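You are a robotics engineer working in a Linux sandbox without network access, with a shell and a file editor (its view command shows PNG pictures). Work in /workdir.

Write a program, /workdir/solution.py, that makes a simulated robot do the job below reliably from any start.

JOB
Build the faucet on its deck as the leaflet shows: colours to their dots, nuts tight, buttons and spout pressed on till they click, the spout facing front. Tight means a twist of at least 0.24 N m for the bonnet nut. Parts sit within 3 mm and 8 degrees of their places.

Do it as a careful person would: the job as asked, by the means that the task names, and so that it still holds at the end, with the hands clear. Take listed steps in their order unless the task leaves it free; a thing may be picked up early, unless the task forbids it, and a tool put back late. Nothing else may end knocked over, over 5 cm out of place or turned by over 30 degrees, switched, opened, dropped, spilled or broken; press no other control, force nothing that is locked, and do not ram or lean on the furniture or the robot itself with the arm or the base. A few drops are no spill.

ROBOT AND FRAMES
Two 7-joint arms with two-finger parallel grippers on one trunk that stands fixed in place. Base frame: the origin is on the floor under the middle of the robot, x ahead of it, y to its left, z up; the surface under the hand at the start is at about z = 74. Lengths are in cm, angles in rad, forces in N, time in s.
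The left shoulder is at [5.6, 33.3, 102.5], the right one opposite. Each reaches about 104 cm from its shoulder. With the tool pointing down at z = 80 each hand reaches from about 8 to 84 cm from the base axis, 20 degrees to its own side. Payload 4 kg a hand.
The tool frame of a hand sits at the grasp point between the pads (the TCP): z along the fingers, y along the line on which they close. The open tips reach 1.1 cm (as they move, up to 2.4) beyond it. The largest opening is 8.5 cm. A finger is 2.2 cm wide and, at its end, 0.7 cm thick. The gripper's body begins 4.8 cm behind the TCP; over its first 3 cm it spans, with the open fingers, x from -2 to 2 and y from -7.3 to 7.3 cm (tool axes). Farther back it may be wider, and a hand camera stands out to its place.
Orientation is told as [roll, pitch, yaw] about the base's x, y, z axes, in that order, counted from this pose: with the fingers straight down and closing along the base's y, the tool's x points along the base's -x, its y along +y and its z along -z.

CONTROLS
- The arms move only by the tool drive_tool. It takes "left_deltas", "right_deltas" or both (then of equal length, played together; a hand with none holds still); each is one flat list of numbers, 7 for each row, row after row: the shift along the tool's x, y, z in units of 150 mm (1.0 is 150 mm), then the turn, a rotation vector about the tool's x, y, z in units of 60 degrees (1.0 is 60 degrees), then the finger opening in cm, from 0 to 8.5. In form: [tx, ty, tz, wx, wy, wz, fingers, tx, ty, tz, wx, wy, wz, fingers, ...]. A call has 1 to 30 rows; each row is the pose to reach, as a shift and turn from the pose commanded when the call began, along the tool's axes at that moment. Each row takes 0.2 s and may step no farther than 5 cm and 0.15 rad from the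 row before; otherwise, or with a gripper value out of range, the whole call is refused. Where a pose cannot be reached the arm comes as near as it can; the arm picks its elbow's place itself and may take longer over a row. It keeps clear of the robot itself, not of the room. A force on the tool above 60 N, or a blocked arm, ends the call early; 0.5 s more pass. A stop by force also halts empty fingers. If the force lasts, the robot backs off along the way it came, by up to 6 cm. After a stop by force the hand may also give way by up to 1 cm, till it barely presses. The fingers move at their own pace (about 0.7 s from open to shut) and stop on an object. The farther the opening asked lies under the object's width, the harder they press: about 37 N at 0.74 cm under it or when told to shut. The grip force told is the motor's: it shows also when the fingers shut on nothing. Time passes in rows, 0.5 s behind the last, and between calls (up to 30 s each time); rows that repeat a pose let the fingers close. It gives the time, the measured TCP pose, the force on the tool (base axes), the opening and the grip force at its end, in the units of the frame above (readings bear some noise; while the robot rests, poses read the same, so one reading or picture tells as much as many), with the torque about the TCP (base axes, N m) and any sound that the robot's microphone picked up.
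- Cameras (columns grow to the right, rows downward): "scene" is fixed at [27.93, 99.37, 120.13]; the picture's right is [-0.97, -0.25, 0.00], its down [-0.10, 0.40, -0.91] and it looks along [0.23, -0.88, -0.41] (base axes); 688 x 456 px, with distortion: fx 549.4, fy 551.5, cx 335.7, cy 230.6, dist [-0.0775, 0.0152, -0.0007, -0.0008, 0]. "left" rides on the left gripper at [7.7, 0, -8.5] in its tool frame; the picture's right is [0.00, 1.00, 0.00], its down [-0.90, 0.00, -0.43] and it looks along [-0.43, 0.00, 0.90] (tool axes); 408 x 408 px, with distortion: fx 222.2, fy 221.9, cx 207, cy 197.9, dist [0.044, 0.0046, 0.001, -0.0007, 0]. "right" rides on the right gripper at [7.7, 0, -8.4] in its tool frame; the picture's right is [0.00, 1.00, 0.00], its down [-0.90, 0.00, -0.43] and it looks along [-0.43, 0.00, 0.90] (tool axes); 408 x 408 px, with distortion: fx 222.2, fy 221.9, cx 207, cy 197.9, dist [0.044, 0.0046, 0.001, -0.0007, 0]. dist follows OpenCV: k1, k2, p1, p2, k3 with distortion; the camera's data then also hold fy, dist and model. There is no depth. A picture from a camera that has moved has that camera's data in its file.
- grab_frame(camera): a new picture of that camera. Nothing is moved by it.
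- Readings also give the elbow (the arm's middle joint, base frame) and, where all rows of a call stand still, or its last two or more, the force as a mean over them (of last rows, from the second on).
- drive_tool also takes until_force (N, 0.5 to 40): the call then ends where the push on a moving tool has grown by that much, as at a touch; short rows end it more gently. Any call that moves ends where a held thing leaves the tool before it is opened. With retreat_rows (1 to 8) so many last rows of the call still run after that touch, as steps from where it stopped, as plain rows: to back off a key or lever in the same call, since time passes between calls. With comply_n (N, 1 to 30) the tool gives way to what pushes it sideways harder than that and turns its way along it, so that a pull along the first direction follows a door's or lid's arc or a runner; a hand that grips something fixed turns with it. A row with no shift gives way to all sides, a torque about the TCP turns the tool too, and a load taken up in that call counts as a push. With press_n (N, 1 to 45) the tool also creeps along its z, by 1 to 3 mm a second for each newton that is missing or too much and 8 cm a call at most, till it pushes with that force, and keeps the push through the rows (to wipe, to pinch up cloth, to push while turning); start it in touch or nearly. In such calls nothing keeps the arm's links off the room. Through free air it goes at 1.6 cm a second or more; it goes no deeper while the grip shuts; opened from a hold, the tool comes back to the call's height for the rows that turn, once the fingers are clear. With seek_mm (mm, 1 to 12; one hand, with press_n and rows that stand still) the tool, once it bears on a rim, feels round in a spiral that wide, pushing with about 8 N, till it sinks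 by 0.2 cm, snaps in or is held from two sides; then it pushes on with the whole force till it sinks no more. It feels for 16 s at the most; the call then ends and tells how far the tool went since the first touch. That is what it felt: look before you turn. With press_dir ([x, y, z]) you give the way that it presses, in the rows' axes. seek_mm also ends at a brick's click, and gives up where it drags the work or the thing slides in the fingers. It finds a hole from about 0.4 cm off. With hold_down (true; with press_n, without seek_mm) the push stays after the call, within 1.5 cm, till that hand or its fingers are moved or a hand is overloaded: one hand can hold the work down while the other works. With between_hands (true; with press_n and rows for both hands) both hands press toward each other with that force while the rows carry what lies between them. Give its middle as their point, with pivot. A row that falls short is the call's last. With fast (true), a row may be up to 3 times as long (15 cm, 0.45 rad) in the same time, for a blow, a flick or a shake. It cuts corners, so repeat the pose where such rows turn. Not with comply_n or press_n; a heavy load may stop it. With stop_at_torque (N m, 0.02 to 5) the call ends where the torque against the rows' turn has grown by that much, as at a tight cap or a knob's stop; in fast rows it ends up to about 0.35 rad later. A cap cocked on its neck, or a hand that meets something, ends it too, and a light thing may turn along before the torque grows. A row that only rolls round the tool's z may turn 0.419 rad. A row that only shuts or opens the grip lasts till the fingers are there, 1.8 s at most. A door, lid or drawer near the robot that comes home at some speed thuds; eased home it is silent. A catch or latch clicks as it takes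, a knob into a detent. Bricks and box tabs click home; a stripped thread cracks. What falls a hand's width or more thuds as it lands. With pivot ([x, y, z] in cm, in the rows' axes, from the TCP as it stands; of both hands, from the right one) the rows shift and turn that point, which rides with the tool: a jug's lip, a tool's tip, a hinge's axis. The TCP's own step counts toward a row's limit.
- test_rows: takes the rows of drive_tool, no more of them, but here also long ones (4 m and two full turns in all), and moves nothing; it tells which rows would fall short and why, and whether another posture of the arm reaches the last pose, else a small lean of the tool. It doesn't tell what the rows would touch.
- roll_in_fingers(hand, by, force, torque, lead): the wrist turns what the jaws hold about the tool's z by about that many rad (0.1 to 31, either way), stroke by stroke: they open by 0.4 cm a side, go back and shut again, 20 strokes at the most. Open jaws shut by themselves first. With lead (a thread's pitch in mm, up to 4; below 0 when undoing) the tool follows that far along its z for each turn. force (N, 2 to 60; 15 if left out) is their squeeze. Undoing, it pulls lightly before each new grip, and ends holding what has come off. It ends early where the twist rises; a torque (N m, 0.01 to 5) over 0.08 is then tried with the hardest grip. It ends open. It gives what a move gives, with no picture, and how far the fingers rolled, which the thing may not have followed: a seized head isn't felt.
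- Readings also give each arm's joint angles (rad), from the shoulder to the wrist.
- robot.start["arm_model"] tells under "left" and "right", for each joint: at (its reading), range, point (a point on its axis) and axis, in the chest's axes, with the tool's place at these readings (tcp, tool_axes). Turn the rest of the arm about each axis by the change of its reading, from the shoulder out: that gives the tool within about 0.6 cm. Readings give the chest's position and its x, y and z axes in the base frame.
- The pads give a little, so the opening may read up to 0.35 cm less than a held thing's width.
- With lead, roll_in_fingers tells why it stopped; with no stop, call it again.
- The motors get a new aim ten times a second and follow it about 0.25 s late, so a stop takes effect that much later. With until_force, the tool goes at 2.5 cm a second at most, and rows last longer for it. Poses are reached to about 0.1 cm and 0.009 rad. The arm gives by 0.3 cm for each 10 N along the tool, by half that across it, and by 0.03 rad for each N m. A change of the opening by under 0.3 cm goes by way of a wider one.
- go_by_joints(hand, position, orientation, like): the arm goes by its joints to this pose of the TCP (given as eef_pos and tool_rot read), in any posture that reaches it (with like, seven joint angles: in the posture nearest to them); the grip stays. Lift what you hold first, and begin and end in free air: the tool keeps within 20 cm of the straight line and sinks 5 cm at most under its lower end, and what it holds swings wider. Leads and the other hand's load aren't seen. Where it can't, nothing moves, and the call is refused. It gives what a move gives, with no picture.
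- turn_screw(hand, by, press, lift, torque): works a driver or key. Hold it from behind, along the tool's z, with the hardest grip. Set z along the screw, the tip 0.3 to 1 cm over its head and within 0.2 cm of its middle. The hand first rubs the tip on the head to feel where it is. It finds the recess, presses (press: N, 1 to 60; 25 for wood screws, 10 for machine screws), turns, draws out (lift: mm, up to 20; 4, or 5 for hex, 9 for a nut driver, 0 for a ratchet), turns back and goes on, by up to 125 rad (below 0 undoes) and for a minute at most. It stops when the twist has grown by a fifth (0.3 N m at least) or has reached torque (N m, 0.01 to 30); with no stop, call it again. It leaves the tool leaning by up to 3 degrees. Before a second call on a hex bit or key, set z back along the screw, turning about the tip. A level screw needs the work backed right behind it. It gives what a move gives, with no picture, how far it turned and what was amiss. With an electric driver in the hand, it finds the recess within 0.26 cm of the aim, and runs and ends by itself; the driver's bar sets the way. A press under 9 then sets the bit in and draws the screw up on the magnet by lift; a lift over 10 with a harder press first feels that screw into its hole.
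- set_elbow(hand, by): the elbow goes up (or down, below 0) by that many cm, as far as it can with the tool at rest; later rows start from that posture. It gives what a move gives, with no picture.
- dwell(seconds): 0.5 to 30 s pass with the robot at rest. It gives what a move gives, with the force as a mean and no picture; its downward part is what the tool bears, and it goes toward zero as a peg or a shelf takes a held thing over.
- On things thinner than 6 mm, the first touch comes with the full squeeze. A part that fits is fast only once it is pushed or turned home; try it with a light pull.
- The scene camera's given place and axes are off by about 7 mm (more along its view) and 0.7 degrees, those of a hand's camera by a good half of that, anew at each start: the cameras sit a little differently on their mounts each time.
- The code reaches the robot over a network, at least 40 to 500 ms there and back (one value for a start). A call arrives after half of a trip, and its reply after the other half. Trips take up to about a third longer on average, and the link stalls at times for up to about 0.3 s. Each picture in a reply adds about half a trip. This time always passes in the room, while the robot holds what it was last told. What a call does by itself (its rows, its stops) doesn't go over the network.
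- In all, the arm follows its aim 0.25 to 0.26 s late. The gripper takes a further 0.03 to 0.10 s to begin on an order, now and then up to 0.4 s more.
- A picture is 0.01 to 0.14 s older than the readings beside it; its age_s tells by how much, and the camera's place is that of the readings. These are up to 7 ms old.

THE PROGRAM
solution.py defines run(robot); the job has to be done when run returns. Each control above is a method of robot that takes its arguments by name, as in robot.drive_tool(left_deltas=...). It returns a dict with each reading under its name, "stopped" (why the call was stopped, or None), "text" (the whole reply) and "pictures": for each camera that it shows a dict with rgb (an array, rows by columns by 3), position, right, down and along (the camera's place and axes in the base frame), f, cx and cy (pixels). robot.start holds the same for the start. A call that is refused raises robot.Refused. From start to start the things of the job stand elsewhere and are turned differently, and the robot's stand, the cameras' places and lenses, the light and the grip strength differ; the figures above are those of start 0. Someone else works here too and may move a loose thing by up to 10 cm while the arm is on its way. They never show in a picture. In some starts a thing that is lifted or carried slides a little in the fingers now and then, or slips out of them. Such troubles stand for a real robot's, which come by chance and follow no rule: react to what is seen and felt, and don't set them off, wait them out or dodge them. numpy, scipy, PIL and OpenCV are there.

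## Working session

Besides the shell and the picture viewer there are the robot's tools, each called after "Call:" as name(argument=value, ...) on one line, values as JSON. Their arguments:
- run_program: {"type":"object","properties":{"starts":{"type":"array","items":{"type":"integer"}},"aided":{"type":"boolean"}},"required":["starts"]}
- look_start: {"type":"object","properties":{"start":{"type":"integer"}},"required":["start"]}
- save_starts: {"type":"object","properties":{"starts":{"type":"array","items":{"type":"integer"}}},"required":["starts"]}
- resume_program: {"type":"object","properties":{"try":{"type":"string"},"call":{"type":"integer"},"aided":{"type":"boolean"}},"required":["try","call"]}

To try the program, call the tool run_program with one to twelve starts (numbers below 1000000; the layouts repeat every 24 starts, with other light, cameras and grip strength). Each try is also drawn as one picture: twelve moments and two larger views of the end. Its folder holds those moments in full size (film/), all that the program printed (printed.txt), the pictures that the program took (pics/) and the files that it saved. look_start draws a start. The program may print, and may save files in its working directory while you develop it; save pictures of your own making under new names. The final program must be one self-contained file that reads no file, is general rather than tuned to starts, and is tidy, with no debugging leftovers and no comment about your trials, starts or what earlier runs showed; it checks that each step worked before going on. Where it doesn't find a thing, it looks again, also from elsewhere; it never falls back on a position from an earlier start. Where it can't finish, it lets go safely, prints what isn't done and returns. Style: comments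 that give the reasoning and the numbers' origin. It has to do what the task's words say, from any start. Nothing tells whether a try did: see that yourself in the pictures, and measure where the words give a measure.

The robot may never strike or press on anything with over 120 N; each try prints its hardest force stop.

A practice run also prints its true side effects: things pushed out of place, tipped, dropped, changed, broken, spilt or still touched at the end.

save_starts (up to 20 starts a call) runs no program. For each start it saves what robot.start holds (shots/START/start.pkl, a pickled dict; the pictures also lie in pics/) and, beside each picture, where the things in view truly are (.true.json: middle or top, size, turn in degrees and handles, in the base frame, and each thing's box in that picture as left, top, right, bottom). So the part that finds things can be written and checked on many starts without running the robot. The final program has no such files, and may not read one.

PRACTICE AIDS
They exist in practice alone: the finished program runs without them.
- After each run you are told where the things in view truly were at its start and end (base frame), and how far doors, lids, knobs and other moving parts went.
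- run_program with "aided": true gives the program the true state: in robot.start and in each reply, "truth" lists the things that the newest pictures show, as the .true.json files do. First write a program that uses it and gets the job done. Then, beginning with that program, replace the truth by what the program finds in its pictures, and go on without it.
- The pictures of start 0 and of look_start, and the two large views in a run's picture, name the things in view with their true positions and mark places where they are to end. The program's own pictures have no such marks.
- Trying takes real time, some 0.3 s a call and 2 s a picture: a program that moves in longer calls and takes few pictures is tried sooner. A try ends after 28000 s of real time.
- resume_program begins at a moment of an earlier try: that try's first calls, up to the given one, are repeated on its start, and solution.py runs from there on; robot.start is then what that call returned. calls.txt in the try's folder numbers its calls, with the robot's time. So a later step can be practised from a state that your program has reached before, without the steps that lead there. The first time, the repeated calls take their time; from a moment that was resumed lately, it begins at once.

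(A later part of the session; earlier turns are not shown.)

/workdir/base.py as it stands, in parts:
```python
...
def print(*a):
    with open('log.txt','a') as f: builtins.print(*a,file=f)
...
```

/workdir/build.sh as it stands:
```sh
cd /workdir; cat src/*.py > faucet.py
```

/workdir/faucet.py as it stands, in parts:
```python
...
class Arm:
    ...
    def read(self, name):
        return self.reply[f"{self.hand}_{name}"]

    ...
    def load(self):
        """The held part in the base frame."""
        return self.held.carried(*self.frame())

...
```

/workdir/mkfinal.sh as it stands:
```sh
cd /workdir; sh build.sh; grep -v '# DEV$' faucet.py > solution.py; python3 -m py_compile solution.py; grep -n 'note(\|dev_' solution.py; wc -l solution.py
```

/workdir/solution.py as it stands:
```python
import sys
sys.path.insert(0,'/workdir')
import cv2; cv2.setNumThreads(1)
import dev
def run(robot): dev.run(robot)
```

Call:
run_program(starts=[117,228,244,211,230,219,236,232], aided=true)

```text
start 117: the program ran to its end; ended at 1104 s after 513 calls; force stops 0; side effects: none; picture: runs/033_start117/film.png
truly, at the start (base frame, cm): faucet display deck middle [62.4, -1.3, 78.7], turned -89.0 degrees; base gasket middle [73.7, 8.6, 75.6], turned -92.0 degrees; base gasket middle [73.3, -0.2, 75.6], turned -92.0 degrees; base gasket middle [72.9, -9.0, 75.6], turned -92.0 degrees; red cartridge middle [56.3, 40.9, 77.6], turned -81.0 degrees; valve cover middle [76.6, 21.8, 76.3], turned 70.0 degrees; cross handle middle [87.6, -33.3, 75.0], turned 83.0 degrees; blue cartridge middle [49.2, -3.1, 77.6], turned -175.0 degrees; valve cover middle [48.3, 25.1, 76.3], turned -152.0 degrees; cross handle middle [77.0, -34.0, 75.0], turned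 -9.0 degrees; spout flange middle [73.7, -24.6, 74.7], turned -112.0 degrees; swivel bush middle [52.4, -22.7, 75.0], turned -124.0 degrees; sprayer collar middle [45.1, -24.5, 75.5], turned 7.0 degrees; side sprayer middle [70.0, -34.6, 79.4], turned -99.0 degrees; bonnet nut middle [67.3, 32.3, 74.8], turned 157.0 degrees; red index button middle [78.3, 40.6, 74.7], turned 115.0 degrees
truly, at the end (base frame, cm): faucet display deck middle [62.4, -1.3, 78.7], turned -89.0 degrees; base gasket middle [62.2, 12.9, 77.6], turned -108.0 degrees; base gasket middle [62.6, -7.6, 77.6], turned -80.0 degrees; base gasket middle [62.3, 2.7, 77.6], turned -65.0 degrees; valve cover middle [62.5, -7.5, 80.1], turned 43.0 degrees; cross handle middle [62.2, 12.8, 83.5], turned 92.0 degrees; valve cover middle [62.1, 12.9, 80.1], turned -160.0 degrees; cross handle middle [62.5, -7.5, 83.5], turned 1.0 degrees; spout flange middle [62.4, 2.6, 78.5], turned -87.0 degrees; swivel bush middle [62.3, 2.6, 79.2], turned -90.0 degrees; sprayer collar middle [62.6, -16.2, 77.1], turned 57.0 degrees; side sprayer middle [62.6, -16.2, 81.6], turned -81.0 degrees; red index button middle [62.1, 12.8, 85.2], turned 89.0 degrees; blue index button middle [62.5, -7.5, 85.2], turned 176.0 degrees; gooseneck spout middle [58.0, 2.6, 87.3], turned -90.0 degrees; sprayer holder middle [60.0, -33.5, 75.0], turned -90.0 degrees

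start 228: the program ran to its end; ended at 1443 s after 579 calls; force stops 0; side effects: none; picture: runs/033_start228/film.png
truly, at the start (base frame, cm): faucet display deck middle [59.7, -10.3, 78.7], turned -89.0 degrees; base gasket middle [70.4, -5.0, 75.6], turned -85.0 degrees; base gasket middle [71.1, -13.8, 75.6], turned -85.0 degrees; base gasket middle [71.8, -22.6, 75.6], turned -85.0 degrees; red cartridge middle [42.2, 9.7, 77.6], turned 52.0 degrees; valve cover middle [83.6, 33.0, 76.3], turned 101.0 degrees; cross handle middle [70.0, -34.8, 75.0], turned -115.0 degrees; blue cartridge middle [68.8, 11.7, 77.6], turned -15.0 degrees; valve cover middle [43.6, 25.6, 76.3], turned 142.0 degrees; cross handle middle [84.0, -37.3, 75.0], turned -85.0 degrees; spout flange middle [38.9, -39.1, 74.7], turned -178.0 degrees; swivel bush middle [77.7, -45.8, 75.0], turned -112.0 degrees; sprayer collar middle [58.9, -50.1, 75.5], turned 121.0 degrees; side sprayer middle [87.2, -50.1, 79.4], turned 170.0 degrees; bonnet nut middle [74.4, 24.0, 74.8], turned 74.0 degrees; red index button middle [76.9, 38.1, 74.7], turned -117.0 degrees
truly, at the end (base frame, cm): faucet display deck middle [59.7, -10.3, 78.7], turned -89.0 degrees; base gasket middle [59.7, -6.3, 77.6], turned -15.0 degrees; valve cover middle [59.8, -16.5, 80.1], turned 59.0 degrees; cross handle middle [59.6, 3.9, 83.5], turned -90.0 degrees; valve cover middle [59.5, 4.0, 80.1], turned 129.0 degrees; cross handle middle [59.8, -16.4, 83.5], turned -90.0 degrees; spout flange middle [59.7, -6.3, 78.5], turned -125.0 degrees; swivel bush middle [59.7, -6.2, 79.2], turned -76.0 degrees; sprayer collar middle [59.9, -25.0, 77.1], turned -123.0 degrees; side sprayer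 middle [59.9, -25.0, 81.6], turned -170.0 degrees; red index button middle [59.6, 3.9, 85.2], turned -157.0 degrees; blue index button middle [59.8, -16.4, 85.2], turned 53.0 degrees; gooseneck spout middle [55.4, -6.2, 87.3], turned -90.0 degrees; sprayer holder middle [60.0, -38.5, 75.0], turned -90.0 degrees; spout holder middle [71.8, -53.0, 76.3], turned -90.0 degrees; cartridge holder middle [60.0, 21.5, 74.8], turned -90.0 degrees

start 244: the program ran to its end; ended at 1447 s after 553 calls; force stops 0; side effects: none; picture: runs/033_start244/film.png
truly, at the start (base frame, cm): faucet display deck middle [56.8, -11.8, 78.7], turned -89.0 degrees; base gasket middle [69.0, 0.5, 75.6], turned -91.0 degrees; base gasket middle [68.8, -8.3, 75.6], turned -91.0 degrees; base gasket middle [68.6, -17.1, 75.6], turned -91.0 degrees; red cartridge middle [47.2, 4.7, 77.6], turned -132.0 degrees; valve cover middle [64.9, 42.8, 76.3], turned -159.0 degrees; cross handle middle [82.2, -50.5, 75.0], turned 148.0 degrees; blue cartridge middle [44.5, 28.0, 77.6], turned 31.0 degrees; valve cover middle [73.0, 18.6, 76.3], turned -97.0 degrees; cross handle middle [74.5, -40.7, 75.0], turned -6.0 degrees; spout flange middle [38.5, -26.9, 74.7], turned -22.0 degrees; swivel bush middle [45.0, -41.1, 75.0], turned 19.0 degrees; sprayer collar middle [67.9, -30.6, 75.5], turned -133.0 degrees; side sprayer middle [47.4, -60.2, 79.4], turned 42.0 degrees; bonnet nut middle [62.1, 26.0, 74.8], turned 69.0 degrees; red index button middle [69.9, 26.7, 74.7], turned 73.0 degrees
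truly, at the end (base frame, cm): faucet display deck middle [56.8, -11.8, 78.7], turned -89.0 degrees; valve cover middle [56.4, 2.5, 80.1], turned -179.0 degrees; cross handle middle [56.9, -18.0, 83.5], turned -179.0 degrees; valve cover middle [57.0, -17.9, 80.1], turned -121.0 degrees; cross handle middle [56.5, 2.4, 83.5], turned 91.0 degrees; spout flange middle [56.6, -7.8, 78.5], turned 8.0 degrees; swivel bush middle [56.7, -7.8, 79.2], turned 72.0 degrees; sprayer collar middle [57.2, -26.6, 77.1], turned 170.0 degrees; side sprayer middle [57.2, -26.5, 81.6], turned 82.0 degrees; red index button middle [56.5, 2.4, 85.2], turned 63.0 degrees; blue index button middle [56.9, -17.9, 85.2], turned 106.0 degrees; gooseneck spout middle [52.4, -7.8, 87.3], turned -89.0 degrees; sprayer holder middle [55.0, -38.5, 75.0], turned -90.0 degrees; spout holder middle [66.8, -53.0, 76.3], turned -90.0 degrees; cartridge holder middle [55.0, 21.5, 74.8], turned -90.0 degrees

start 211: the program ran to its end; ended at 1186 s after 528 calls; force stops 0; side effects: none; picture: runs/033_start211/film.png
truly, at the start (base frame, cm): faucet display deck middle [59.0, 4.0, 78.7], turned -93.0 degrees; base gasket middle [73.3, 18.1, 75.6], turned -97.0 degrees; base gasket middle [72.2, 9.4, 75.6], turned -97.0 degrees; base gasket middle [71.1, 0.6, 75.6], turned -97.0 degrees; red cartridge middle [69.5, 60.5, 77.6], turned 148.0 degrees; valve cover middle [88.7, 37.7, 76.3], turned 71.0 degrees; cross handle middle [68.1, -22.0, 75.0], turned -153.0 degrees; blue cartridge middle [75.1, 39.3, 77.6], turned -26.0 degrees; valve cover middle [67.6, 52.7, 76.3], turned 88.0 degrees; cross handle middle [42.3, -13.2, 75.0], turned 152.0 degrees; spout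 flange middle [73.8, -13.1, 74.7], turned 9.0 degrees; swivel bush middle [78.6, -26.7, 75.0], turned 28.0 degrees; sprayer collar middle [88.2, -22.2, 75.5], turned -180.0 degrees; side sprayer middle [82.3, -32.3, 79.4], turned -174.0 degrees; bonnet nut middle [75.7, 31.1, 74.8], turned 135.0 degrees; red index button middle [67.2, 37.0, 74.7], turned 80.0 degrees
truly, at the end (base frame, cm): faucet display deck middle [59.0, 4.0, 78.7], turned -93.0 degrees; base gasket middle [59.9, 18.2, 77.6], turned -115.0 degrees; base gasket middle [59.2, 8.1, 77.6], turned -101.0 degrees; valve cover middle [58.6, -2.2, 80.1], turned 34.0 degrees; cross handle middle [58.7, -2.2, 83.5], turned -94.0 degrees; valve cover middle [59.8, 18.2, 80.1], turned 56.0 degrees; cross handle middle [59.8, 18.2, 83.5], turned 177.0 degrees; spout flange middle [59.3, 8.0, 78.5], turned 44.0 degrees; swivel bush middle [59.3, 8.0, 79.2], turned 104.0 degrees; sprayer collar middle [58.2, -10.8, 77.1], turned -149.0 degrees; side sprayer middle [58.2, -10.8, 81.6], turned -152.0 degrees; red index button middle [59.8, 18.2, 85.2], turned 61.0 degrees; blue index button middle [58.7, -2.2, 85.2], turned -105.0 degrees; gooseneck spout middle [54.9, 8.1, 87.3], turned -92.0 degrees; number four tile middle [53.0, -68.4, 78.2], turned -90.0 degrees; number zero tile middle [53.0, -74.0, 78.2], turned -90.0 degrees

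start 230: the program ran to its end; ended at 5580 s after 1768 calls; force stops 0; side effects: none; picture: runs/033_start230/film.png
truly, at the start (base frame, cm): faucet display deck middle [58.3, -18.0, 78.7], turned -91.0 degrees; base gasket middle [69.8, -13.2, 75.6], turned -90.0 degrees; base gasket middle [69.8, -22.0, 75.6], turned -90.0 degrees; base gasket middle [69.9, -30.8, 75.6], turned -90.0 degrees; red cartridge middle [72.0, 7.7, 77.6], turned -61.0 degrees; valve cover middle [35.7, -7.6, 76.3], turned -90.0 degrees; cross handle middle [34.5, -46.2, 75.0], turned -38.0 degrees; blue cartridge middle [43.1, -10.3, 77.6], turned 19.0 degrees; valve cover middle [81.8, 15.8, 76.3], turned -94.0 degrees; cross handle middle [70.2, -46.3, 75.0], turned 12.0 degrees; spout flange middle [81.1, -46.0, 74.7], turned -121.0 degrees; swivel bush middle [73.8, -37.9, 75.0], turned 155.0 degrees; sprayer collar middle [46.4, -24.4, 75.5], turned -8.0 degrees; side sprayer middle [69.9, -71.5, 79.4], turned 92.0 degrees; bonnet nut middle [65.8, 11.5, 74.8], turned 111.0 degrees; red index button middle [69.1, 23.0, 74.7], turned 81.0 degrees
truly, at the end (base frame, cm): faucet display deck middle [58.3, -18.0, 78.7], turned -91.0 degrees; base gasket middle [58.3, -14.0, 77.6], turned -85.0 degrees; base gasket middle [58.6, -3.9, 77.6], turned -25.0 degrees; base gasket middle [58.1, -24.3, 77.6], turned -52.0 degrees; valve cover middle [58.6, -3.8, 80.1], turned -86.0 degrees; cross handle middle [58.6, -3.8, 83.5], turned -1.0 degrees; valve cover middle [58.1, -24.2, 80.1], turned -129.0 degrees; cross handle middle [58.1, -24.2, 83.5], turned 89.0 degrees; spout flange middle [58.4, -14.0, 78.5], turned -73.0 degrees; swivel bush middle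 [58.4, -14.0, 79.2], turned 180.0 degrees; sprayer collar middle [46.4, -24.4, 75.5], turned -8.0 degrees; side sprayer middle [69.9, -71.5, 79.4], turned 92.0 degrees; red index button middle [58.6, -3.8, 85.2], turned 55.0 degrees; gooseneck spout middle [73.9, -85.7, 75.2], turned 129.0 degrees; sprayer holder middle [55.0, -48.5, 75.0], turned -90.0 degrees; spout holder middle [76.3, -60.7, 76.3], turned -66.0 degrees

start 219: the program ran to its end; ended at 1364 s after 567 calls; force stops 0; side effects: none; picture: runs/033_start219/film.png
truly, at the start (base frame, cm): faucet display deck middle [56.5, 0.0, 78.7], turned -89.0 degrees; base gasket middle [69.0, 10.3, 75.6], turned -90.0 degrees; base gasket middle [69.0, 1.5, 75.6], turned -90.0 degrees; base gasket middle [69.0, -7.3, 75.6], turned -90.0 degrees; red cartridge middle [50.1, 46.5, 77.6], turned -99.0 degrees; valve cover middle [37.1, 24.7, 76.3], turned 80.0 degrees; cross handle middle [42.5, -26.4, 75.0], turned -129.0 degrees; blue cartridge middle [63.7, 32.8, 77.6], turned -142.0 degrees; valve cover middle [70.6, 24.6, 76.3], turned 128.0 degrees; cross handle middle [72.1, -22.7, 75.0], turned -30.0 degrees; spout flange middle [53.9, -44.9, 74.7], turned -43.0 degrees; swivel bush middle [42.2, -10.3, 75.0], turned -27.0 degrees; sprayer collar middle [69.4, -31.5, 75.5], turned -30.0 degrees; side sprayer middle [72.9, -14.8, 79.4], turned 8.0 degrees; bonnet nut middle [72.7, 35.0, 74.8], turned -18.0 degrees; red index button middle [82.3, 38.8, 74.7], turned 107.0 degrees
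truly, at the end (base frame, cm): faucet display deck middle [56.5, 0.0, 78.7], turned -89.0 degrees; base gasket middle [56.3, 14.2, 77.6], turned -91.0 degrees; base gasket middle [56.5, 4.0, 77.6], turned -93.0 degrees; base gasket middle [56.6, -6.2, 77.6], turned -24.0 degrees; valve cover middle [56.4, 14.3, 80.1], turned 75.0 degrees; cross handle middle [56.4, 14.3, 83.5], turned -89.0 degrees; valve cover middle [56.6, -6.1, 80.1], turned 98.0 degrees; cross handle middle [56.7, -6.2, 83.5], turned 91.0 degrees; spout flange middle [56.5, 4.0, 78.5], turned 22.0 degrees; swivel bush middle [56.5, 4.0, 79.2], turned -7.0 degrees; sprayer collar middle [56.6, -14.8, 77.1], turned 48.0 degrees; side sprayer middle [56.7, -14.8, 81.6], turned 13.0 degrees; red index button middle [56.3, 14.2, 85.2], turned 82.0 degrees; blue index button middle [56.6, -6.1, 85.2], turned -169.0 degrees; gooseneck spout middle [52.1, 4.0, 87.3], turned -90.0 degrees; number four tile middle [48.0, -73.4, 78.2], turned -90.0 degrees

start 236: the program ran to its end; ended at 1047 s after 463 calls; force stops 0; side effects: none; picture: runs/033_start236/film.png
truly, at the start (base frame, cm): faucet display deck middle [55.7, -2.7, 78.7], turned -87.0 degrees; base gasket middle [68.9, 8.4, 75.6], turned -93.0 degrees; base gasket middle [68.4, -0.4, 75.6], turned -93.0 degrees; base gasket middle [68.0, -9.1, 75.6], turned -93.0 degrees; red cartridge middle [46.9, 36.2, 77.6], turned -108.0 degrees; valve cover middle [83.8, 36.1, 76.3], turned 63.0 degrees; cross handle middle [72.8, -37.2, 75.0], turned -146.0 degrees; blue cartridge middle [36.8, 10.6, 77.6], turned -177.0 degrees; valve cover middle [71.2, 26.9, 76.3], turned -75.0 degrees; cross handle middle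 [51.8, -47.4, 75.0], turned 157.0 degrees; spout flange middle [63.4, -28.9, 74.7], turned 121.0 degrees; swivel bush middle [63.1, -39.1, 75.0], turned 15.0 degrees; sprayer collar middle [67.7, -17.5, 75.5], turned -21.0 degrees; side sprayer middle [33.2, -32.8, 79.4], turned -139.0 degrees; bonnet nut middle [71.0, 16.4, 74.8], turned 86.0 degrees; red index button middle [59.9, 31.5, 74.7], turned 81.0 degrees
truly, at the end (base frame, cm): faucet display deck middle [55.7, -2.7, 78.7], turned -87.0 degrees; base gasket middle [55.0, 11.5, 77.6], turned -94.0 degrees; base gasket middle [55.6, 1.3, 77.6], turned -96.0 degrees; valve cover middle [56.0, -8.8, 80.1], turned 21.0 degrees; cross handle middle [55.1, 11.5, 83.5], turned -87.0 degrees; valve cover middle [55.1, 11.4, 80.1], turned -93.0 degrees; cross handle middle [56.0, -8.9, 83.5], turned -178.0 degrees; spout flange middle [55.6, 1.3, 78.5], turned 166.0 degrees; swivel bush middle [55.6, 1.4, 79.2], turned 69.0 degrees; sprayer collar middle [56.5, -17.4, 77.1], turned 27.0 degrees; side sprayer middle [56.4, -17.4, 81.6], turned -122.0 degrees; red index button middle [55.1, 11.5, 85.2], turned 59.0 degrees; blue index button middle [56.0, -8.9, 85.2], turned -43.0 degrees; gooseneck spout middle [51.2, 1.1, 87.3], turned -88.0 degrees; sprayer holder middle [55.0, -33.5, 75.0], turned -90.0 degrees; number four tile middle [48.0, -78.4, 78.2], turned -90.0 degrees

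start 232: the program ran to its end; ended at 1084 s after 481 calls; force stops 0; side effects: none; picture: runs/033_start232/film.png
truly, at the start (base frame, cm): faucet display deck middle [56.6, -7.4, 78.7], turned -90.0 degrees; base gasket middle [67.2, 0.8, 75.6], turned -81.0 degrees; base gasket middle [68.6, -7.9, 75.6], turned -81.0 degrees; base gasket middle [69.9, -16.6, 75.6], turned -81.0 degrees; red cartridge middle [40.5, -0.4, 77.6], turned -129.0 degrees; valve cover middle [82.8, 36.3, 76.3], turned -95.0 degrees; cross handle middle [70.5, -35.0, 75.0], turned -90.0 degrees; blue cartridge middle [41.2, 14.5, 77.6], turned -164.0 degrees; valve cover middle [82.1, 18.4, 76.3], turned 31.0 degrees; cross handle middle [67.7, -44.3, 75.0], turned 13.0 degrees; spout flange middle [50.7, -53.3, 74.7], turned 85.0 degrees; swivel bush middle [68.9, -26.2, 75.0], turned -21.0 degrees; sprayer collar middle [38.0, -40.9, 75.5], turned -86.0 degrees; side sprayer middle [45.7, -33.8, 79.4], turned -89.0 degrees; bonnet nut middle [69.3, 24.8, 74.8], turned 80.0 degrees; red index button middle [82.4, 28.5, 74.7], turned 67.0 degrees
truly, at the end (base frame, cm): faucet display deck middle [56.6, -7.4, 78.7], turned -90.0 degrees; base gasket middle [56.5, -3.4, 77.6], turned -28.0 degrees; base gasket middle [56.5, 6.8, 77.6], turned -88.0 degrees; valve cover middle [56.6, -13.5, 80.1], turned -141.0 degrees; cross handle middle [56.6, 6.8, 83.5], turned 1.0 degrees; valve cover middle [56.5, 6.8, 80.1], turned 15.0 degrees; cross handle middle [56.6, -13.6, 83.5], turned 0.0 degrees; spout flange middle [56.6, -3.5, 78.5], turned 169.0 degrees; swivel bush middle [56.6, -3.4, 79.2], turned 18.0 degrees; sprayer collar middle [56.6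, -22.3, 77.1], turned -15.0 degrees; side sprayer middle [56.7, -22.2, 81.6], turned -76.0 degrees; red index button middle [56.6, 6.7, 85.2], turned 43.0 degrees; blue index button middle [56.6, -13.6, 85.2], turned 80.0 degrees; gooseneck spout middle [52.3, -3.4, 87.3], turned -90.0 degrees; sprayer holder middle [55.0, -38.5, 75.0], turned -90.0 degrees; spout holder middle [65.2, -52.9, 76.3], turned -90.0 degrees
```

```bash
cd /workdir && sh mkfinal.sh && python3 summ.py 033 | cut -c1-200 | head -90
```

```text
2141 solution.py
== runs/033_start117 seeks 1
1097.7 #512 PRINT The faucet is built.
1103.8 #513 END cpu 41.456397707
== runs/033_start211 seeks 1
460.1 #187 twist [ 0.    0.17  0.14  0.1  -0.04 -0.01  0.18  0.26  0.25  0.23  0.21  0.2   0.14  0.13  0.12  0.   -0.04]
514.8 #213 sight valve cover 2.5 0.28 [-0.05 -0.02  0.  ]
548.9 #232 edges cross handle 0.04 [0.58 0.52 0.  ]
551.9 #234 edges cross handle 0.04 [-0.45  0.57  0.  ]
551.9 #234 sight cross handle 12 0.33 [2.83 7.91 0.  ]
1180.0 #527 PRINT The faucet is built.
1185.7 #528 END cpu 39.43986959
== runs/033_start219 seeks 3
1077.1 #426 edges spout 0.27 [ 0.1  -0.04  0.  ]
1079.3 #428 edges spout 0.26 [-0.31  0.08  0.  ]
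1202.4 #497 PRINT sprayer collar at the sprayer hole: the sprayer collar did not go on
1268.6 #523 !found sprayer collar [ 44.98 -15.01  75.5 ] lean 0 true [(([0.02, 0.01, 0.  ]), 0)]
1357.1 #566 PRINT The faucet is built.
1363.5 #567 END cpu 53.550099545
== runs/033_start228 seeks 3
575.8 #222 edges red index button 0.08 [ 0.71 -0.71  0.  ]
579.1 #224 edges red index button 0.06 [ 0.25 -0.17  0.  ]
579.1 #224 sight red index button 12 0.59 [6.59 5.28 0.  ]
903.6 #339   . drive r 11  [68.11, -33.1, 80.26] [-0.002, 0.506, 3.14] F [-0.2, -0.6, 0.1] T [0.0, 0.02, 0.01] w 0.71 0.1 stopped in row 11 (right hand): the held thing left the tool
903.6 #339 PRINT cross handle at the right valve: the part left the fingers
961.4 #359 !found cross handle [ 77.48 -35.56  75.  ] lean 0 true [(([ 0.02, -0.04,  0.  ]), 0)]
994.2 #371 held above cross handle across -0.07 q 0.36 true [(([-0.05,  0.04, -0.01]), 8, -90.0)]
1077.5 #411 PRINT cross handle at the right valve: the cross handle did not go on
1151.6 #437 !found cross handle [47.99 -6.01 75.  ] lean 0 true [(([0.01, 0.01, 0.  ]), 0)]
1436.0 #578 PRINT The faucet is built.
1443.2 #579 END cpu 82.68443762
== runs/033_start230 seeks 0
1037.7 #402   . drive r 26  [73.7, -52.27, 91.49] [0.006, 0.361, -2.787] F [1.3, 1.1, -0.3] T [-0.11, 0.09, -0.01] w 0.38 0.1 stopped in row 8 (right hand): the held thing left the tool
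1037.7 #402 PRINT spout at the middle post: the part left the fingers
1273.6 #485   . drive r 13  [45.81, -61.03, 100.57] [0.009, 0.349, 3.14] F [-0.6, -0.7, 0.6] T [0.0, 0.0, 0.0] w 0.0 25.7  {'right hand out of reach, approached as far as the arm can': 'row 10 (row 10
1275.7 #487   . drive r 14  [46.16, -61.13, 100.41] [0.012, 0.354, -3.142] F [-0.3, 0.5, 0.6] T [0.0, -0.02, 0.02] w 0.0 26.1  {'right hand out of reach, approached as far as the arm can': 'row 3 (row
1356.5 #508 !found spout [21.68 41.79 74.56] lean 87 true [(([ 36.72, -55.79,   3.94]), 0)]
1388.7 #509   . drive l 30  [33.8, 22.96, 88.88] [0.004, 0.503, -2.843] F [-0.4, 0.5, 0.8] T [-0.01, -0.01, -0.02] w 5.82 0.0  {'left hand out of reach, approached as far as the arm can': 'row 21 (row
1388.7 #509 PRINT spout at the middle post: the left arm did not get there (out of reach)
1631.7 #591   . drive r 13  [45.82, -60.86, 100.53] [0.007, 0.352, -3.135] F [0.7, 0.1, -0.2] T [0.0, -0.05, -0.06] w 0.0 25.9  {'right hand out of reach, approached as far as the arm can': 'row 10 (r
1633.8 #593   . drive r 14  [45.89, -60.89, 100.53] [0.005, 0.353, -3.134] F [-0.1, -0.6, -0.8] T [-0.02, 0.0, 0.0] w 0.0 25.9  {'right hand out of reach, approached as far as the arm can': 'row 3 (ro
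1716.8 #614 !found spout [21.78 42.17 74.77] lean 91 true [(([ 36.62, -56.17,   3.73]), 0)]
1756.6 #617 edges spout 0.23 [0.05 0.18 0.  ]
1759.5 #619 edges spout 0.27 [ 0.13 -0.65  0.  ]
1764.7 #621 edges spout 0.23 [0.03 0.16 0.  ]
1767.4 #623 edges spout 0.26 [ 0.13 -0.77  0.  ]
1773.0 #625 edges spout 0.23 [-0.01  0.02  0.  ]
1788.6 #633 PRINT spout at the middle post: the jaws did not close on the spout
1799.1 #635   . drive l 13  [33.93, 43.03, 90.35] [-0.002, 0.466, -1.424] F [0.1, 1.6, -0.7] T [0.04, 0.01, 0.01] w 0.02 23.1  {'left hand out of reach, approached as far as the arm can': 'row 6 (row 
1801.2 #637   . drive l 11  [33.8, 43.14, 90.35] [-0.002, 0.464, -1.416] F [-0.5, 1.0, 0.2] T [0.0, -0.03, 0.03] w 0.02 23.4  {'left hand out of reach, approached as far as the arm can': 'row 3 (row 3
1803.3 #639   . drive l 13  [32.66, 42.86, 90.44] [0.005, 0.457, -1.377] F [-0.1, 0.0, -0.5] T [-0.03, 0.04, -0.04] w 0.02 23.3  {'left hand out of reach, approached as far as the arm can': 'row 3 (ro
1805.5 #641   . drive l 13  [32.48, 42.76, 90.44] [0.005, 0.457, -1.37] F [0.5, -0.1, -1.2] T [0.01, 0.02, -0.02] w 0.02 22.9  {'left hand out of reach, approached as far as the arm can': 'row 3 (row 
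1989.2 #697 PRINT spout at the middle post: a close look does not show the spout
2258.9 #780   . drive r 13  [45.75, -60.82, 100.48] [0.002, 0.349, 3.138] F [0.0, -0.3, -0.2] T [0.02, 0.0, 0.08] w 0.0 25.6  {'right hand out of reach, approached as far as the arm can': 'row 10 (row
2261.0 #782   . drive r 14  [45.91, -60.78, 100.46] [0.0, 0.349, 3.138] F [0.7, 0.0, 0.0] T [-0.01, -0.01, -0.02] w 0.0 26.3  {'right hand out of reach, approached as far as the arm can': 'row 3 (row 
2317.5 #797 !found spout [ 58.24 -28.95  77.33] lean 87 true [(([ 0.16, 14.95,  1.17]), 0)]
2619.9 #887   . drive r 13  [45.89, -60.82, 100.4] [0.006, 0.353, -3.136] F [0.5, 1.0, 0.1] T [0.0, 0.0, -0.02] w 0.0 25.6  {'right hand out of reach, approached as far as the arm can': 'row 10 (row 1
2622.1 #889   . drive r 14  [46.17, -60.93, 100.46] [0.006, 0.353, -3.136] F [0.7, 0.3, 0.9] T [-0.02, 0.01, -0.02] w 0.0 25.2  {'right hand out of reach, approached as far as the arm can': 'row 3 (ro
2702.8 #910 !found spout [21.54 40.66 74.87] lean 91 true [(([ 36.86, -54.66,   3.63]), 0)]
2702.8 #910 PRINT spout at the middle post: the spout cannot be reached
2973.7 #993   . drive r 13  [45.76, -60.89, 100.49] [0.004, 0.349, -3.14] F [-0.3, -0.4, -0.1] T [0.02, -0.02, -0.01] w 0.0 25.7  {'right hand out of reach, approached as far as the arm can': 'row 10 
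2975.8 #995   . drive r 14  [45.91, -60.88, 100.5] [0.002, 0.351, -3.14] F [0.2, -0.3, 0.3] T [0.0, 0.04, 0.01] w 0.0 25.9  {'right hand out of reach, approached as far as the arm can': 'row 3 (row 3:
3032.4 #1010 !found spout [ 58.21 -28.93  77.44] lean 87 true [(([ 0.19, 14.93,  1.06]), 0)]
3331.7 #1100   . drive r 13  [45.77, -60.8, 100.38] [0.001, 0.345, -3.14] F [0.7, 0.3, -1.0] T [0.0, -0.01, 0.01] w 0.0 25.5  {'right hand out of reach, approached as far as the arm can': 'row 10 (row
3333.7 #1102   . drive r 14  [45.89, -60.84, 100.37] [0.007, 0.351, -3.138] F [0.5, 0.9, -0.2] T [-0.01, -0.03, 0.0] w 0.0 25.7  {'right hand out of reach, approached as far as the arm can': 'row 3 (r
3413.3 #1123 !found spout [22.06 41.01 75.58] lean 85 true [(([ 36.34, -55.01,   2.92]), 0)]
3413.3 #1123 PRINT spout at the middle post: the spout cannot be reached
3687.2 #1206   . drive r 13  [45.81, -60.85, 100.44] [0.005, 0.351, -3.138] F [-0.2, -0.2, -0.2] T [0.01, -0.02, 0.0] w 0.0 26.1  {'right hand out of reach, approached as far as the arm can': 'row 10 
3689.3 #1208   . drive r 14  [45.98, -60.81, 100.47] [0.004, 0.351, -3.138] F [0.6, -0.2, -0.2] T [0.04, 0.0, -0.02] w 0.0 25.6  {'right hand out of reach, approached as far as the arm can': 'row 3 (r
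3745.8 #1223 !found spout [ 58.23 -28.93  77.33] lean 88 true [(([ 0.17, 14.93,  1.17]), 0)]
4047.6 #1313   . drive r 13  [45.6, -60.8, 100.4] [0.004, 0.349, -3.141] F [0.1, -0.4, -0.3] T [0.02, 0.04, -0.02] w 0.0 25.5  {'right hand out of reach, approached as far as the arm can': 'row 10 (ro
4049.7 #1315   . drive r 14  [45.73, -60.79, 100.36] [0.0, 0.349, 3.141] F [0.1, 0.4, -0.2] T [0.01, 0.0, -0.01] w 0.0 26.1  {'right hand out of reach, approached as far as the arm can': 'row 3 (row 3
4129.8 #1336 !found spout [20.3  40.61 74.35] lean 88 true [(([ 38.1 , -54.61,   4.15]), 0)]
4129.8 #1336 PRINT spout at the middle post: the spout cannot be reached
4395.6 #1419   . drive r 13  [45.77, -60.82, 100.53] [0.004, 0.353, 3.14] F [0.3, 0.4, -0.8] T [0.02, 0.0, -0.01] w 0.0 25.4  {'right hand out of reach, approached as far as the arm can': 'row 10 (row
4397.6 #1421   . drive r 14  [45.89, -60.9, 100.51] [0.003, 0.354, -3.136] F [0.1, -0.4, -0.2] T [0.0, -0.02, -0.04] w 0.0 26.0  {'right hand out of reach, approached as far as the arm can': 'row 3 (r
4454.1 #1436 !found spout [ 58.22 -28.94  77.44] lean 88 true [(([ 0.18, 14.94,  1.06]), 0)]
4751.2 #1526   . drive r 13  [45.92, -60.81, 100.46] [0.002, 0.349, -3.136] F [0.0, 0.1, 0.2] T [-0.02, 0.01, 0.02] w 0.0 26.1  {'right hand out of reach, approached as far as the arm can': 'row 10 (r
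4753.3 #1528   . drive r 14  [46.0, -60.84, 100.47] [0.002, 0.351, -3.136] F [-0.1, -0.3, 0.6] T [-0.03, -0.01, 0.04] w 0.0 25.7  {'right hand out of reach, approached as far as the arm can': 'row 3 (
4833.8 #1549 !found spout [22.48 40.95 74.49] lean 87 true [(([ 35.92, -54.95,   4.01]), 0)]
4833.8 #1549 PRINT spout at the middle post: the spout cannot be reached
5096.4 #1632   . drive r 13  [45.91, -60.82, 100.57] [0.003, 0.351, -3.138] F [0.6, 0.4, -0.9] T [0.01, -0.01, -0.02] w 0.0 26.3  {'right hand out of reach, approached as far as the arm can': 'row 10 
5098.5 #1634   . drive r 14  [46.31, -61.07, 100.5] [0.01, 0.358, -3.138] F [0.3, -0.3, -0.3] T [-0.01, 0.02, -0.01] w 0.0 26.3  {'right hand out of reach, approached as far as the arm can': 'row 3 (r
5155.2 #1649 !found spout [ 58.22 -28.92  77.51] lean 89 true [(([ 0.18, 14.92,  0.99]), 0)]
5449.9 #1739   . drive r 13  [45.78, -60.8, 100.38] [0.002, 0.349, 3.14] F [0.2, 0.5, 0.7] T [0.04, 0.02, 0.0] w 0.0 26.0  {'right hand out of reach, approached as far as the arm can': 'row 10 (row 10
5452.1 #1741   . drive r 14  [45.93, -60.75, 100.39] [0.0, 0.349, 3.14] F [0.5, -0.5, 0.4] T [-0.02, -0.01, -0.01] w 0.0 25.8  {'right hand out of reach, approached as far as the arm can': 'row 3 (row
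5532.3 #1762 !found spout [21.52 41.78 74.89] lean 90 true [(([ 36.88, -55.78,   3.61]), 0)]
5572.9 #1767 !giveup Traceback (most recent call last):
  File "/workdir/faucet.py", line 2150, in build
    self.place(left[0])
    ~~~~~~~~~~^^^^^^^^^
```

```bash
cd /workdir && timeout 20 python3 -c "
import dis,builtins,types,pickle,solution as S
def names(c):
    for i in dis.get_instructions(c):
        if i.opname=='LOAD_GLOBAL': yield i.argval
    for k in c.co_consts:
        if isinstance(k,types.CodeType): yield from names(k)
src=open('solution.py').read()
print('undefined',{n for n in names(compile(src,'s','exec')) if not hasattr(S,n) and not hasattr(builtins,n)})
S.Job(types.SimpleNamespace(start=pickle.load(open('shots/117/start.pkl','rb'))))
print('constructs; DEV' , 'DEV' in src, 'open(' , ' open(' in src)
"
```

```text
undefined set()
constructs; DEV False open( False
```

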